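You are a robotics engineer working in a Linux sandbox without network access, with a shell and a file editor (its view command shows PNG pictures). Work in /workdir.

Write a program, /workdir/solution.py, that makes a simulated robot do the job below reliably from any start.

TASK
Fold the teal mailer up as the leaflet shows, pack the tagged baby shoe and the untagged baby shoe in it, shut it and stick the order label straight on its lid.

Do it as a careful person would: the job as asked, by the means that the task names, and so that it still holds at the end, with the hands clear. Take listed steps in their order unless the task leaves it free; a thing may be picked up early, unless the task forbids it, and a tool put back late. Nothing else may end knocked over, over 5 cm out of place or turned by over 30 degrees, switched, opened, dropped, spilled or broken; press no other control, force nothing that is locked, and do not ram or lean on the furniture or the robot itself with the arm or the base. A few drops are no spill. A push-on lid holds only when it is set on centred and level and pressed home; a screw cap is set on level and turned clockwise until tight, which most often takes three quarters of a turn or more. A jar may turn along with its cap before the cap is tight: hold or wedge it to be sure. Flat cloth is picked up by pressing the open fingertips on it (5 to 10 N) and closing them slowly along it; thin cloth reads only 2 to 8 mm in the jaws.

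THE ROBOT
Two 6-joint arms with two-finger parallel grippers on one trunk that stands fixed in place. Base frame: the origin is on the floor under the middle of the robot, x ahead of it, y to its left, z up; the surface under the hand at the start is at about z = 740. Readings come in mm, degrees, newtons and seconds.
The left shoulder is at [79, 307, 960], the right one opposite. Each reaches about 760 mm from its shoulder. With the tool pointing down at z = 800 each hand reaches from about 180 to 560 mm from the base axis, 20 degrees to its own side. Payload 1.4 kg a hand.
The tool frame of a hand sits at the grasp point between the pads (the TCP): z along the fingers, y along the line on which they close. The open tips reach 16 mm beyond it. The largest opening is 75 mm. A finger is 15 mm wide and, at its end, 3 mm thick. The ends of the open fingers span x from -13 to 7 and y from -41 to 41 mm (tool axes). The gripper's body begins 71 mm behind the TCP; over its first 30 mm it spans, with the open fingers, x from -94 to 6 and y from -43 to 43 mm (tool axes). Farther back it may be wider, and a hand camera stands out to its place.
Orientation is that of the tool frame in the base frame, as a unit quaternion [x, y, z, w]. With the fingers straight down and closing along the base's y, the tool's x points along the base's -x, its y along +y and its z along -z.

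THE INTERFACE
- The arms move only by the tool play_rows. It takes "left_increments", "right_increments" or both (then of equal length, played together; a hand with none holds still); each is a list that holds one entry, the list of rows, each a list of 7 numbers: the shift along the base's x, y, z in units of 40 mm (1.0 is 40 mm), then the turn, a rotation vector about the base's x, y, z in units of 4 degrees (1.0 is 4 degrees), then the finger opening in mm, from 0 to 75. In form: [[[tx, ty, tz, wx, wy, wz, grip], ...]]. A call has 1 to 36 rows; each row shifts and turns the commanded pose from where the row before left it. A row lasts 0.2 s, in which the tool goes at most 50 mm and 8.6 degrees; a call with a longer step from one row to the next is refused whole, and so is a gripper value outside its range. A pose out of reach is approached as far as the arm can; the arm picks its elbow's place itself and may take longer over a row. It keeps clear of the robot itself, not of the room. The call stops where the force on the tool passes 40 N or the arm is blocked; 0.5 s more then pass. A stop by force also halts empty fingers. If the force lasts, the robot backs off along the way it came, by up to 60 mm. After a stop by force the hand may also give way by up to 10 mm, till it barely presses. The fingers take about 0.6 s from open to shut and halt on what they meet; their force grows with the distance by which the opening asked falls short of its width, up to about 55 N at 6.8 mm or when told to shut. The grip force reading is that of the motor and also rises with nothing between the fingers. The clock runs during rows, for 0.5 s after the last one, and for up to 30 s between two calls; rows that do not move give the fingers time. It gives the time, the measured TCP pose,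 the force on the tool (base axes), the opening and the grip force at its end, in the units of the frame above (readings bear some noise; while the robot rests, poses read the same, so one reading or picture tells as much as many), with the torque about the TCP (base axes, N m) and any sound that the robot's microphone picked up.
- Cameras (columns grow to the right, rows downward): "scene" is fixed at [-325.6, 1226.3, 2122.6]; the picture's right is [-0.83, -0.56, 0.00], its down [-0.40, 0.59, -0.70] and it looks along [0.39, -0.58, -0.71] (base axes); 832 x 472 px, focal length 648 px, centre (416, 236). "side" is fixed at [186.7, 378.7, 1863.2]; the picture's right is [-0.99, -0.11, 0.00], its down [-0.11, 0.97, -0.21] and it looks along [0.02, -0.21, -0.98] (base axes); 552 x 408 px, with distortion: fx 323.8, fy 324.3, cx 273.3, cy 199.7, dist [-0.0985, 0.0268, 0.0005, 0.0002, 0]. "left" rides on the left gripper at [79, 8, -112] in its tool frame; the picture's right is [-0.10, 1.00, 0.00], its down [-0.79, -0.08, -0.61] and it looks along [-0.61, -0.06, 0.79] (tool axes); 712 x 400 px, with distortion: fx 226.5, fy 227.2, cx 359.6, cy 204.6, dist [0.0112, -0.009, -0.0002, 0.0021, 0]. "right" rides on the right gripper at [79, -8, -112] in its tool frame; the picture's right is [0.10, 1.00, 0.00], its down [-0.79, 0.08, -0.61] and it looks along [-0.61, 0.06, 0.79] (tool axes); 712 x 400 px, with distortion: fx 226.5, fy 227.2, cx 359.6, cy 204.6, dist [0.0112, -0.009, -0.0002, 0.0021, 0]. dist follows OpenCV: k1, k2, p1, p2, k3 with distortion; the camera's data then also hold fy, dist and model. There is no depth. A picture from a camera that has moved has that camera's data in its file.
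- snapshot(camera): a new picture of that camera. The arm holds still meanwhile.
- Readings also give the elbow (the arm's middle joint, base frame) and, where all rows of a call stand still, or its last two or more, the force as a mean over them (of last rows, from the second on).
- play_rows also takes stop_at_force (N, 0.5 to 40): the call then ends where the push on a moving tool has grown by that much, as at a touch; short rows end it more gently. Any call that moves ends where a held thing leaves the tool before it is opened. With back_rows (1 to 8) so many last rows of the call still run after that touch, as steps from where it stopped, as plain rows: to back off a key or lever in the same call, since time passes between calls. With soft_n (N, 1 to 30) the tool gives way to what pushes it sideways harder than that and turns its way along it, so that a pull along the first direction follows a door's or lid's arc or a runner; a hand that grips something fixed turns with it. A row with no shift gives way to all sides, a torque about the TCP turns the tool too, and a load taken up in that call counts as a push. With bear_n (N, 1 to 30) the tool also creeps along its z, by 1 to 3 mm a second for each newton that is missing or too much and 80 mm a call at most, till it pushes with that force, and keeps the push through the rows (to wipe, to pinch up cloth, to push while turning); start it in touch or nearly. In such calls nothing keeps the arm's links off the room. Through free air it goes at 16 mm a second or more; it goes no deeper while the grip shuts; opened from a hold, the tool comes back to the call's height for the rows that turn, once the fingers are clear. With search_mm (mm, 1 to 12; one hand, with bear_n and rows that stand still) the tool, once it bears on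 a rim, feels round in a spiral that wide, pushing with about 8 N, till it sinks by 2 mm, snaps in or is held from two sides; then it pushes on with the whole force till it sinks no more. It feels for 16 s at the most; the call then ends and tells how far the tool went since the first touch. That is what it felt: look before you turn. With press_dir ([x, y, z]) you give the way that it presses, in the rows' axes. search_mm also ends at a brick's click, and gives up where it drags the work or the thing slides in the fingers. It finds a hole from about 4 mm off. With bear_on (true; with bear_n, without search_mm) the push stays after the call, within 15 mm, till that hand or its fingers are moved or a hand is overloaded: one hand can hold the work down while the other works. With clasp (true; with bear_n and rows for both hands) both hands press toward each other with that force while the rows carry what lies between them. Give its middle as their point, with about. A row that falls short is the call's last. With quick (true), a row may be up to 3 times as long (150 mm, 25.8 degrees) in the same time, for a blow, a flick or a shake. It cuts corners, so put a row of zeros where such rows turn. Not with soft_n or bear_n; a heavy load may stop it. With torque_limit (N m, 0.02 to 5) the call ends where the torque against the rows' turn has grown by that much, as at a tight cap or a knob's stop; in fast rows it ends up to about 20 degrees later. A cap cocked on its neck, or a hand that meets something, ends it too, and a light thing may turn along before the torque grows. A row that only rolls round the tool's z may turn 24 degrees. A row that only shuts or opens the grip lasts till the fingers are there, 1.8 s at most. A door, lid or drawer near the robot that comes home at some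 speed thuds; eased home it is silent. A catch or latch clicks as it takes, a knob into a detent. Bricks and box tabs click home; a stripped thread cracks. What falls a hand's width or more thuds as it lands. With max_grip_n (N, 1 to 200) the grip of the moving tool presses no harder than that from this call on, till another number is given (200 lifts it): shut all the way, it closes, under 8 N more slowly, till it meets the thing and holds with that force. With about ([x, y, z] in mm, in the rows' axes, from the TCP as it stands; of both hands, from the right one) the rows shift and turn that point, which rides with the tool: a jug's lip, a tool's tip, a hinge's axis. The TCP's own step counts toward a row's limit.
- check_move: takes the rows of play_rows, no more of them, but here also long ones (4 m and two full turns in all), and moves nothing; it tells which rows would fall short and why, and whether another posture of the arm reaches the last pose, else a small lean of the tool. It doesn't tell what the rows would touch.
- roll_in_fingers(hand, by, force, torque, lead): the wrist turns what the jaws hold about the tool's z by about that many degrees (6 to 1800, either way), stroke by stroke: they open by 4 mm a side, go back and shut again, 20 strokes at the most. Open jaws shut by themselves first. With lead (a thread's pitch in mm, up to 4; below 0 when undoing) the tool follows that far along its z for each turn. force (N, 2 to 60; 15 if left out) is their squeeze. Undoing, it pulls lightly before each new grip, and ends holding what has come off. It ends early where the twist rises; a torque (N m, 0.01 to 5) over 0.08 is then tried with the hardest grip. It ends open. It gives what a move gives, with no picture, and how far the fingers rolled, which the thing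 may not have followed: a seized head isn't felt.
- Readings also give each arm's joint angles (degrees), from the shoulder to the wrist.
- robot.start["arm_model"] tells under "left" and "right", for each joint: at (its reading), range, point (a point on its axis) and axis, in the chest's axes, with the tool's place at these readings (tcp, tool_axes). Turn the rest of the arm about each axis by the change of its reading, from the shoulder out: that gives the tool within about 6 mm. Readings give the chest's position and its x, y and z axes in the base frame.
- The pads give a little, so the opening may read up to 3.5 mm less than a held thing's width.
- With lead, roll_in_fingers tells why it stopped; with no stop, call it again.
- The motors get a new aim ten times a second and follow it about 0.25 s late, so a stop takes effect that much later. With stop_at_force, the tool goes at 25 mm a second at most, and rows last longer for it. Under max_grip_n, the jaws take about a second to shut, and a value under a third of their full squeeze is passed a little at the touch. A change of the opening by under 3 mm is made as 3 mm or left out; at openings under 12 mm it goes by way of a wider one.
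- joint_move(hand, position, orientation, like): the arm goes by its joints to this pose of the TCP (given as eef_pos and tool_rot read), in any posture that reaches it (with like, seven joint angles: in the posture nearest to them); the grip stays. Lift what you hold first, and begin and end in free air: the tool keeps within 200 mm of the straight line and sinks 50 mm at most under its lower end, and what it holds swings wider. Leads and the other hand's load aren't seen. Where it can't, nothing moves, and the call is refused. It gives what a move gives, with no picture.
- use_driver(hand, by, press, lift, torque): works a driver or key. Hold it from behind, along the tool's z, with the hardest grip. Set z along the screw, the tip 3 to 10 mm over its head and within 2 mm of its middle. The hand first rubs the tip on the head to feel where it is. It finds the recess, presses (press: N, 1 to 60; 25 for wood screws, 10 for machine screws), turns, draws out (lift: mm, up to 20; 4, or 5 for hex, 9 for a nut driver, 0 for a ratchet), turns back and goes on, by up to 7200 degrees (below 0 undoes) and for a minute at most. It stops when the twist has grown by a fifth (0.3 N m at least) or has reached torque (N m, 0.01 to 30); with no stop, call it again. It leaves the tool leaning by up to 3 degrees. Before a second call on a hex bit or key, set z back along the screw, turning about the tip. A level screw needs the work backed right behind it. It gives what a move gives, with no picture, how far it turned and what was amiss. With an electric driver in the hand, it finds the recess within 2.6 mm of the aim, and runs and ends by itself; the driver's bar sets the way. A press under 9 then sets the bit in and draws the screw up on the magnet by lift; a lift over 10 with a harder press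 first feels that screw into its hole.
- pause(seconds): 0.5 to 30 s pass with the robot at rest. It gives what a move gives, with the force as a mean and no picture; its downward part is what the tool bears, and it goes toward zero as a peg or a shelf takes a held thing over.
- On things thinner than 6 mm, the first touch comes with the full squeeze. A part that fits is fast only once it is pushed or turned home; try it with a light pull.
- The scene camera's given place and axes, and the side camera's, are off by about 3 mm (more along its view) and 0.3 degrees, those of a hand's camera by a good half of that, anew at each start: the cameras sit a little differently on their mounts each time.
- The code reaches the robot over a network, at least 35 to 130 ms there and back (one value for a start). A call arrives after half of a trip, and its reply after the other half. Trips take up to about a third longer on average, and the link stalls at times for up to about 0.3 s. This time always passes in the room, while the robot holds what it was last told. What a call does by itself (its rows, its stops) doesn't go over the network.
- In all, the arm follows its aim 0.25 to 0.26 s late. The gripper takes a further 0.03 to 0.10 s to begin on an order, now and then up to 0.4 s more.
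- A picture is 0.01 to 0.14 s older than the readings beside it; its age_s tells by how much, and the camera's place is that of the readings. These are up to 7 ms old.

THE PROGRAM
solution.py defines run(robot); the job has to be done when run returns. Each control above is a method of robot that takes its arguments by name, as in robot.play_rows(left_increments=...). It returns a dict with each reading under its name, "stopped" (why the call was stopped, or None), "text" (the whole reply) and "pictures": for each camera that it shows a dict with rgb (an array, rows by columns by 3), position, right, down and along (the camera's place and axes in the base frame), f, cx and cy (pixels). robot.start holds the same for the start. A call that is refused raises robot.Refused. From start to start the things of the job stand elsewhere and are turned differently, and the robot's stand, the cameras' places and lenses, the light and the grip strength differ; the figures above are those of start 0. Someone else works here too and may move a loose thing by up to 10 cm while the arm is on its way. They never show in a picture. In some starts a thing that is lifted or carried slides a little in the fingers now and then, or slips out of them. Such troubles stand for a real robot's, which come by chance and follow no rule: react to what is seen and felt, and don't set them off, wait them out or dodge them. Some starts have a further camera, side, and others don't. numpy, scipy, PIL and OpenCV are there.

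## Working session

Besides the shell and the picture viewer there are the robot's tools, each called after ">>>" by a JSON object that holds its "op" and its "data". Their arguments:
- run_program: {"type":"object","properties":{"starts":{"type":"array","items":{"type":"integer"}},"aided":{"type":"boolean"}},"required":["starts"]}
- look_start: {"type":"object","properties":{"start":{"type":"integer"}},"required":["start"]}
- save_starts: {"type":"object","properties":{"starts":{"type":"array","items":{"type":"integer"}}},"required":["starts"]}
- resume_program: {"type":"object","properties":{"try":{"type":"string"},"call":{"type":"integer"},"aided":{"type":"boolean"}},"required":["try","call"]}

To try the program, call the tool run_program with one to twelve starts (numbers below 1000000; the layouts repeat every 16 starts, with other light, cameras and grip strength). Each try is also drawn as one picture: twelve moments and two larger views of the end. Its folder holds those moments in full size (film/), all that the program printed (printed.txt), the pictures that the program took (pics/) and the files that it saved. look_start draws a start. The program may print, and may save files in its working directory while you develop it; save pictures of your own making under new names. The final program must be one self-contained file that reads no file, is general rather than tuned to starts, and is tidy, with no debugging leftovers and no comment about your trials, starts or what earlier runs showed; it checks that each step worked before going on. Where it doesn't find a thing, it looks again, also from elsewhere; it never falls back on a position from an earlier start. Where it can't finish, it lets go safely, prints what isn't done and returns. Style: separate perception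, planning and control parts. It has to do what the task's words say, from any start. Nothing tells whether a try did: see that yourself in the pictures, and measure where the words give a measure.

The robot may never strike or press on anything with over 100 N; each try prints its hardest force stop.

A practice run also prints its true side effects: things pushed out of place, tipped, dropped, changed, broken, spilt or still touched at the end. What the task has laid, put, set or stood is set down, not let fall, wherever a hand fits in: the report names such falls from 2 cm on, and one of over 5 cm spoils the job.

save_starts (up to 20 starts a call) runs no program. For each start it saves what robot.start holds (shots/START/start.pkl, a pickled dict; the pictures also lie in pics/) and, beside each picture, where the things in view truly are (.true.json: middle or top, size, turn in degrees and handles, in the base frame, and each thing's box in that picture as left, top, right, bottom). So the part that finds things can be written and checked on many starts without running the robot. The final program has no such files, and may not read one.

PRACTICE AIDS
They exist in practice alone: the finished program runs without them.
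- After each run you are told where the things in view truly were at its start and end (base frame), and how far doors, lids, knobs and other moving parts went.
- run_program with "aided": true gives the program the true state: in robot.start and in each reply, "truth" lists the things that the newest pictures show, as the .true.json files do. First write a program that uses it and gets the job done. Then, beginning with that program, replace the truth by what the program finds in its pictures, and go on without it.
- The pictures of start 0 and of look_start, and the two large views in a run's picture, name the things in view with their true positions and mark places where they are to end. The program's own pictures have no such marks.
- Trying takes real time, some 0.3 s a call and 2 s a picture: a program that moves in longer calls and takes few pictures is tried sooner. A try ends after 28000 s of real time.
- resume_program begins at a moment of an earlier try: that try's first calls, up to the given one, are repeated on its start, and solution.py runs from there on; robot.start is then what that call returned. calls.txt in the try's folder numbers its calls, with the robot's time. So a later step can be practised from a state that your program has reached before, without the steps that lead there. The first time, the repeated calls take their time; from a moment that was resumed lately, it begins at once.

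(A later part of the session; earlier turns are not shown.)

View /workdir/tmp/o.png

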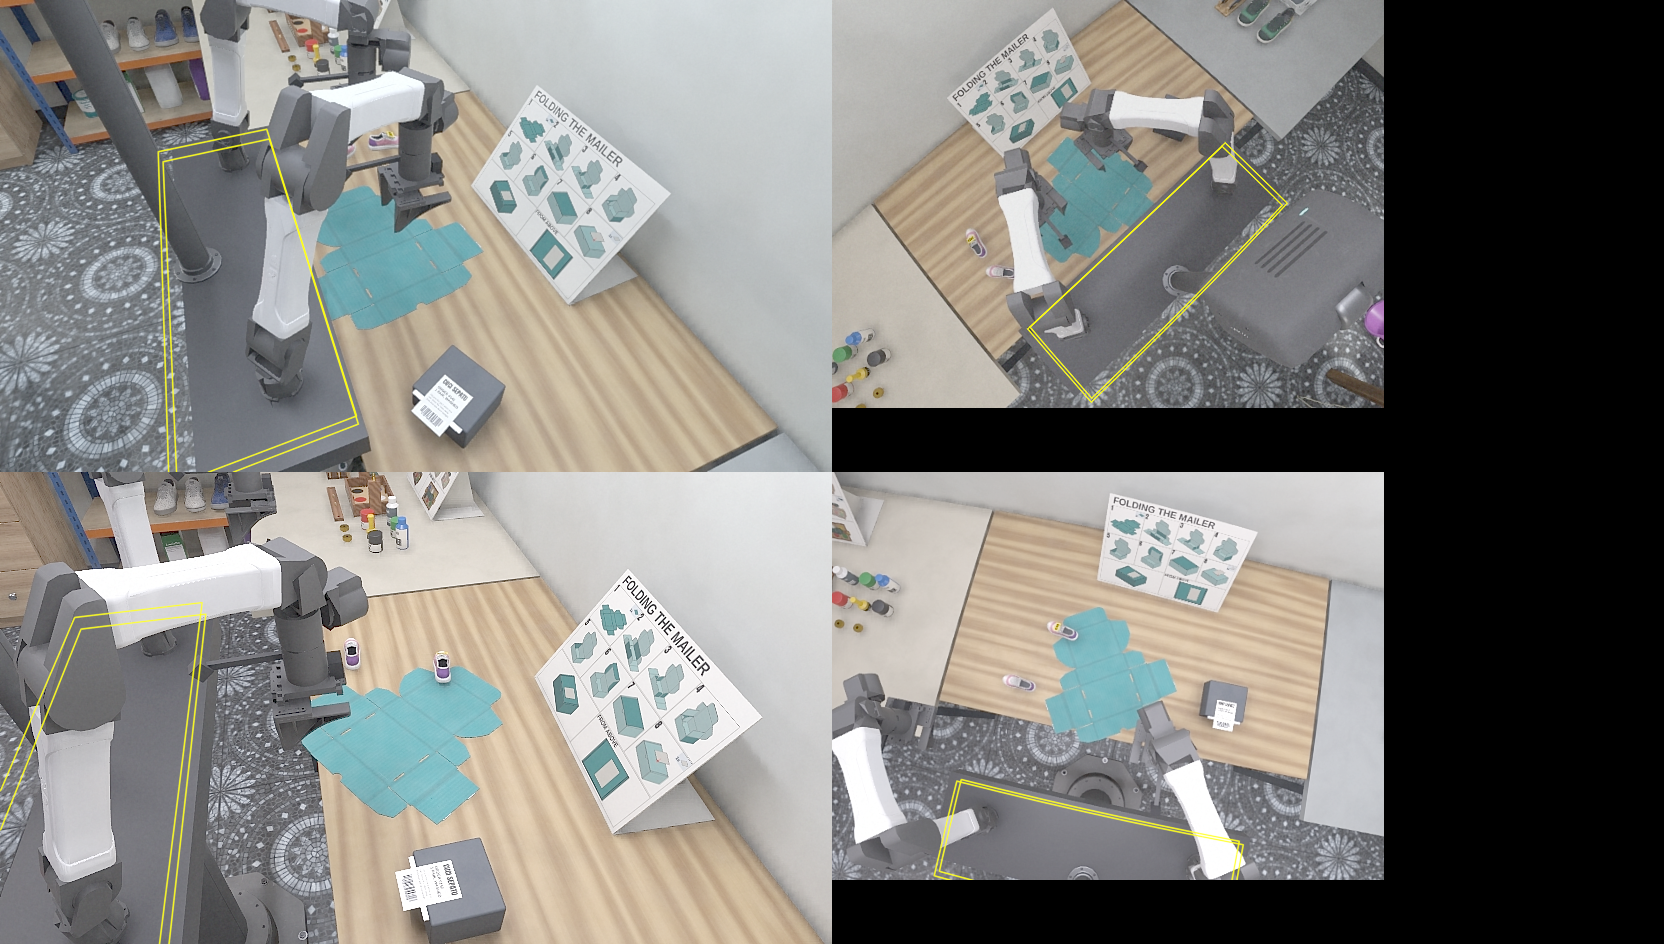

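```bash
cd /workdir && ls && wc -l src/*.py
```

```text
__pycache__
build.py
dev.py
dry.py
dry2.py
dryall.sh
ed.py
ex.py
flat.py
harness.py
kin.py
lg.sh
lib.py
lib2.py
lib_old.py
off.py
pics
runs
shots
show.py
solution.py
src
src_old
start0
tmp
util.py
   314 src/a_geometry.py
   120 src/b_mailer.py
   593 src/c_perception.py
   477 src/d_recipes.py
   325 src/d_routes.py
   276 src/e_control.py
   496 src/f_job.py
  2601 total
```

```bash
cd /workdir && cat src/a_geometry.py
```

```text
"""Folds a card mailer, packs two baby shoes in it, shuts it and labels it.

The parts, in order: geometry, models of the things, perception, planning, control, the job.
"""

import copy
import itertools
import re

import cv2
import numpy as np
from scipy.optimize import least_squares
from scipy.spatial.transform import Rotation

# =============================================================================
# Geometry (mm and degrees; poses are 4 x 4 matrices)
# =============================================================================

X, Y, Z = np.eye(3)
HANDS = ("left", "right")
SIDE = {"left": 1, "right": -1}
OTHER = {"left": "right", "right": "left"}
TABLE_Z = 740.0


class Failed(Exception):
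    """A step could not be done."""


def unit(v):
    v = np.asarray(v, float)
    return v / np.linalg.norm(v, axis=-1, keepdims=True)


def cosd(angle):
    return np.cos(np.radians(angle))


def sind(angle):
    return np.sin(np.radians(angle))


def wrap(angle):
    return (angle + 180.0) % 360.0 - 180.0


def pose(rotation=np.eye(3), position=(0, 0, 0)):
    matrix = np.eye(4)
    matrix[:3, :3] = rotation
    matrix[:3, 3] = position
    return matrix


def shift(x=0.0, y=0.0, z=0.0):
    return pose(position=(x, y, z))


def spin(vector):
    """Rotation matrix of a rotation vector in degrees."""
    return cv2.Rodrigues(np.radians(np.asarray(vector, float)))[0]


def spin_vector(rotation):
    return np.degrees(Rotation.from_matrix(rotation).as_rotvec())


def turn(axis, angle, about=(0, 0, 0)):
    rotation = spin(np.asarray(axis, float) * angle)
    return pose(rotation, np.asarray(about) - rotation @ about)


def invert(matrix):
    return pose(matrix[:3, :3].T, -matrix[:3, :3].T @ matrix[:3, 3])


def apply(matrix, points):
    return np.asarray(points, float) @ matrix[:3, :3].T + matrix[:3, 3]


def planar(x, y, yaw):
    """Frame lying on the table."""
    return shift(x, y, TABLE_Z) @ turn(Z, yaw)


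def heading(matrix):
    return np.degrees(np.arctan2(matrix[1, 0], matrix[0, 0]))


def gap(a, b):
    """Distance and angle between two poses."""
    return (np.linalg.norm(a[:3, 3] - b[:3, 3]),
            np.linalg.norm(spin_vector(b[:3, :3] @ a[:3, :3].T)))


def blend(a, b, t):
    rotation = spin(t * spin_vector(b[:3, :3] @ a[:3, :3].T)) @ a[:3, :3]
    return pose(rotation, a[:3, 3] + t * (b[:3, 3] - a[:3, 3]))


def place(rotation, tool_point, target):
    """Tool pose of this rotation that puts a point of the tool on the target."""
    return pose(rotation, np.asarray(target, float) - rotation @ tool_point)


def facing(z, x):
    """Rotation with this z axis and its x axis as near as may be to the given one."""
    z = unit(z)
    x = unit(np.asarray(x, float) - z * (z @ x))
    return np.array([x, np.cross(z, x), z]).T


def rectangle(x0, x1, y0, y1):
    return np.array([[x0, y0], [x1, y0], [x1, y1], [x0, y1]], float)


def raised(points, z=0.0):
    return np.c_[points, np.full(len(points), z)]


class Blocks:
    """Oriented boxes, each given as (frame, lowest corner, highest corner)."""

    def __init__(self, boxes):
        self.inverses = np.array([invert(frame) for frame, _, _ in boxes])
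        self.low, self.high = (np.array([box[k] for box in boxes], float)[:, None] for k in (1, 2))

    def distance(self, points):
        """Distance of each point from the nearest box, negative inside it."""
        local = points @ self.inverses[:, :3, :3].transpose(0, 2, 1) + self.inverses[:, None, :3, 3]
        outside = np.maximum(self.low - local, local - self.high)
        return (np.linalg.norm(np.maximum(outside, 0), axis=2) + np.minimum(outside.max(2), 0)).min(0)

    def clearance(self, spheres):
        return (self.distance(spheres[:, :3]) - spheres[:, 3]).min()


# =============================================================================
# Arm kinematics
# =============================================================================

DOWN = np.diag([-1.0, 1.0, -1.0])
TIP = np.array([0.0, 0.0, 16.0])
JOINT_RANGE = np.array([[-148, 173], [-88, 118], [22, 175], [-88, 88], [2, 178], [-118, 118.0]])
UPPER_ARM = 264.0
FOREARM = np.array([245.0, 0.0, 60.0])
WRIST = 74.0
WRIST_IN_TOOL = np.array([-44.0, 0.0, -166.3])


def arm_root(hand):
    return np.array([60.0, 300.0 * SIDE[hand], 960.0])


def chain(hand, q):
    """Tool pose, and the places of shoulder, elbow and the two wrist joints."""
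    side = SIDE[hand]
    swing = spin(Z * -side * q[0])
    shoulder = arm_root(hand) + swing @ (20.0, 0, 0)
    elbow = shoulder + swing @ spin(Y * q[1]) @ (0, 0, UPPER_ARM)
    wrist = elbow + swing @ spin(Y * (q[1] + q[2] - 90)) @ FOREARM
    pitched = swing @ spin(Y * (q[1] + q[2] + q[3] - 180))
    cross = wrist - pitched @ (0, 0, WRIST)
    rotation = pitched @ spin(X * side * (q[4] - 90)) @ spin(Z * side * q[5]) @ DOWN
    return pose(rotation, cross - rotation @ WRIST_IN_TOOL), np.array([shoulder, elbow, wrist, cross])


def forward(hand, q):
    return chain(hand, q)[0]


def inverse(hand, tool):
    """Joint angles for a tool pose; a pose beyond reach gives a straight elbow."""
    side = SIDE[hand]
    cross = apply(tool, WRIST_IN_TOOL) - arm_root(hand)
    azimuth = np.degrees(np.arctan2(cross[1], cross[0]))
    m = spin(Z * -azimuth) @ tool[:3, :3] @ DOWN
    lean = np.degrees(np.arcsin(np.clip(-m[1, 2], -1, 1)))
    pitch = np.degrees(np.arctan2(m[0, 2], m[2, 2]))
    roll = np.degrees(np.arctan2(m[1, 0], m[1, 1]))
    out = np.hypot(cross[0], cross[1]) - 20 + WRIST * sind(pitch)
    up = cross[2] + WRIST * cosd(pitch)
    forearm = np.linalg.norm(FOREARM)
    bend = np.arccos(np.clip((out**2 + up**2 - UPPER_ARM**2 - forearm**2) / (2 * UPPER_ARM * forearm), -1, 1))
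    shoulder = np.degrees(np.arctan2(out, up)
                          - np.arctan2(forearm * np.sin(bend), UPPER_ARM + forearm * np.cos(bend)))
    elbow = np.degrees(bend + np.arctan2(FOREARM[2], FOREARM[0]))
    return np.array([-side * azimuth, shoulder, elbow, pitch + 180 - shoulder - elbow,
                     90 + side * lean, side * roll])


def joint_torque(hand, q, point, force):
    """Torques (N m) with which the joints make a point of the tool exert a force."""
    tool, (shoulder, elbow, wrist, cross) = chain(hand, q)
    side = SIDE[hand]
    swing = spin(Z * -side * q[0])
    pitched = swing @ spin(Y * (q[1] + q[2] + q[3] - 180))
    axes = np.array([-side * Z, *[swing[:, 1]] * 3, side * pitched[:, 0], -side * tool[:3, 2]])
    levers = apply(tool, point) - np.array([arm_root(hand), shoulder, elbow, wrist, cross, cross])
    return np.cross(axes, levers) @ force / 1000


def joint_margin(q):
    return min((q - JOINT_RANGE[:, 0]).min(), (JOINT_RANGE[:, 1] - q).min())


def gravity_torque(hand, q):
    """Rough torque (N m) of the arm's own weight on each joint."""
    tool, joints = chain(hand, q)
    swing = spin(Z * -SIDE[hand] * q[0])
    out = joints @ swing[:, 0]
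    grip = apply(tool, (-44, 0, -100))
    masses = np.array([1.3, 1.0, 0.5, 1.0])
    places = np.array([out[:2].mean(), out[1:3].mean(), out[3], grip @ swing[:, 0]])
    pitching = [masses[i:] @ (places[i:] - out[i]) for i in range(3)]
    leaning = -SIDE[hand] * (grip - joints[3]) @ swing[:, 1] * cosd(q[1] + q[2] + q[3] - 180)
    return 0.00981 * np.array([0, *pitching, leaning, 0])


def beads(a, b, radius, count):
    """Spheres (x, y, z, radius) along a line."""
    return np.c_[np.linspace(a, b, count), np.broadcast_to(radius, count)]


_FINGER = np.vstack([beads((3, 2, 13), (-3, 11, -60), np.linspace(3, 12, 8), 8),
                     beads((-5, 2, 13), (-74, 11, -60), np.linspace(3, 12, 10), 10),
                     beads((-20, 8, -40), (-35, 8, -40), 9, 2), beads((-20, 11, -60), (-56, 11, -60), 12, 3),
                     [[2, 22, -61, 5]]])
_PALM = np.vstack([beads((-78, y, -86), (-10, y, -86), 20, 4) for y in (-27, 0, 27)]
                  + [beads((2, -38, -64), (2, 38, -64), 4, 2)])
_MOTOR = beads((-44, 0, -120), (-44, 0, -175), 33, 3)
_STALK = np.vstack([beads((0, 0, -125), (65, 0, -125), 15, 4), [[88, 0, -124, 24]]])

# The parts among an arm's spheres.
_ENDS = np.cumsum([0, len(_FINGER), len(_FINGER), len(_PALM), len(_MOTOR), len(_STALK), 3, 5, 4])
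*FINGERS, PALM, MOTOR, STALK, WRIST_JOINTS, LOWER_LINK, UPPER_LINK = map(slice, _ENDS, _ENDS[1:])
HAND, BELOW_ELBOW = slice(WRIST_JOINTS.stop), slice(LOWER_LINK.stop)


def arm_spheres(hand, q, opening):
    """Spheres that cover an arm, from the fingers to the shoulder."""
    tool, (shoulder, elbow, wrist, cross) = chain(hand, q)
    local = np.vstack([(_FINGER + (0, opening / 2, 0, 0)) * (1, sign, 1, 1) for sign in (1, -1)]
                      + [_PALM, _MOTOR, _STALK])
    swing = spin(Z * -SIDE[hand] * q[0])
    ahead = np.cross(swing[:, 1], unit(wrist - cross))
    crook = elbow + swing @ spin(Y * (q[1] + q[2] - 90)) @ (50, 0, FOREARM[2])
    return np.vstack([carried(tool, local),
                      [[*(cross + reach * ahead), 37] for reach in (45, 72)], [[*wrist, 50]],
                      beads(crook, wrist, 38, 5), beads(elbow, shoulder, 48, 4)])


def carried(frame, spheres):
    return np.c_[apply(frame, spheres[:, :3]), spheres[:, 3]]


def clearance(a, b):
    """Smallest gap between two sets of spheres."""
    return (np.linalg.norm(a[:, None, :3] - b[:, :3], axis=2) - a[:, 3:] - b[:, 3]).min()


class ArmModel:
    """Maps motor readings to the true poses of a hand and its camera.

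    Its parameters: the joints' offsets, their sag under load, and errors in the camera's mount and the arm's."""

    PLAY = np.array([0.18, 0.06, 0.03, 0.08, 0.08, 0.08])
    PRIOR = np.array([0.0] * 6 + [0.05, 0.05, 0.3, 0.3] + [0.0] * 12)
    SPREAD = np.array([0.3, 1, 1, 4, 4, 4] + [0.03, 0.05, 0.2, 0.2] + [2] * 3 + [0.2] * 3 + [12, 12, 6, 1, 1, 1])

    def __init__(self, hand, mount):
        self.hand, self.mount = hand, mount
        self.finger_shift = np.zeros(3)
        self.adopt(self.PRIOR)

    def adopt(self, params):
        self.params = params
        self.true_mount = pose(spin(params[13:16]) @ self.mount[:3, :3], self.mount[:3, 3] + params[10:13])
        self.root = shift(*params[16:19]) @ turn(params[19:22], 1, arm_root(self.hand))
        return self

    def joint_error(self, torque, lag=0.0):
        return self.params[:6] + np.r_[0, self.params[6:10], 0] * torque + self.PLAY * np.tanh(lag / 0.2)

    def camera(self, posture):
        q, torque, lag = posture
        return self.root @ forward(self.hand, q + self.joint_error(torque, lag)) @ self.true_mount

    def camera_in_tool(self):
        return shift(*self.finger_shift) @ self.mount

    def tool(self, posture):
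        return self.camera(posture) @ invert(self.camera_in_tool())

    def tool_at(self, q):
        return self.tool((q, gravity_torque(self.hand, q), 0.0))

    def joints(self, tool):
        """Motor angles at which the fingers truly take this pose."""
        q = inverse(self.hand, invert(self.root) @ tool @ self.camera_in_tool() @ invert(self.true_mount))
        return q - self.joint_error(gravity_torque(self.hand, q - self.params[:6]))

    def reach(self, tool):
        """The same within the joints' ranges: at a limit the fingertips keep their place and the hand leans."""
        low, high = JOINT_RANGE.T + [[2], [-2]]
        q = self.joints(tool)
        for _ in range(12):
            if joint_margin(q) > 1.5:
                break
            q = self.joints(place(self.tool_at(np.clip(q, low, high))[:3, :3], TIP, apply(tool, TIP)))
        return np.clip(q, low, high)

    def spheres(self, q, opening):
        """Spheres that cover the arm at these motor angles."""
        return carried(self.root, arm_spheres(self.hand, q + self.params[:6], opening))
```

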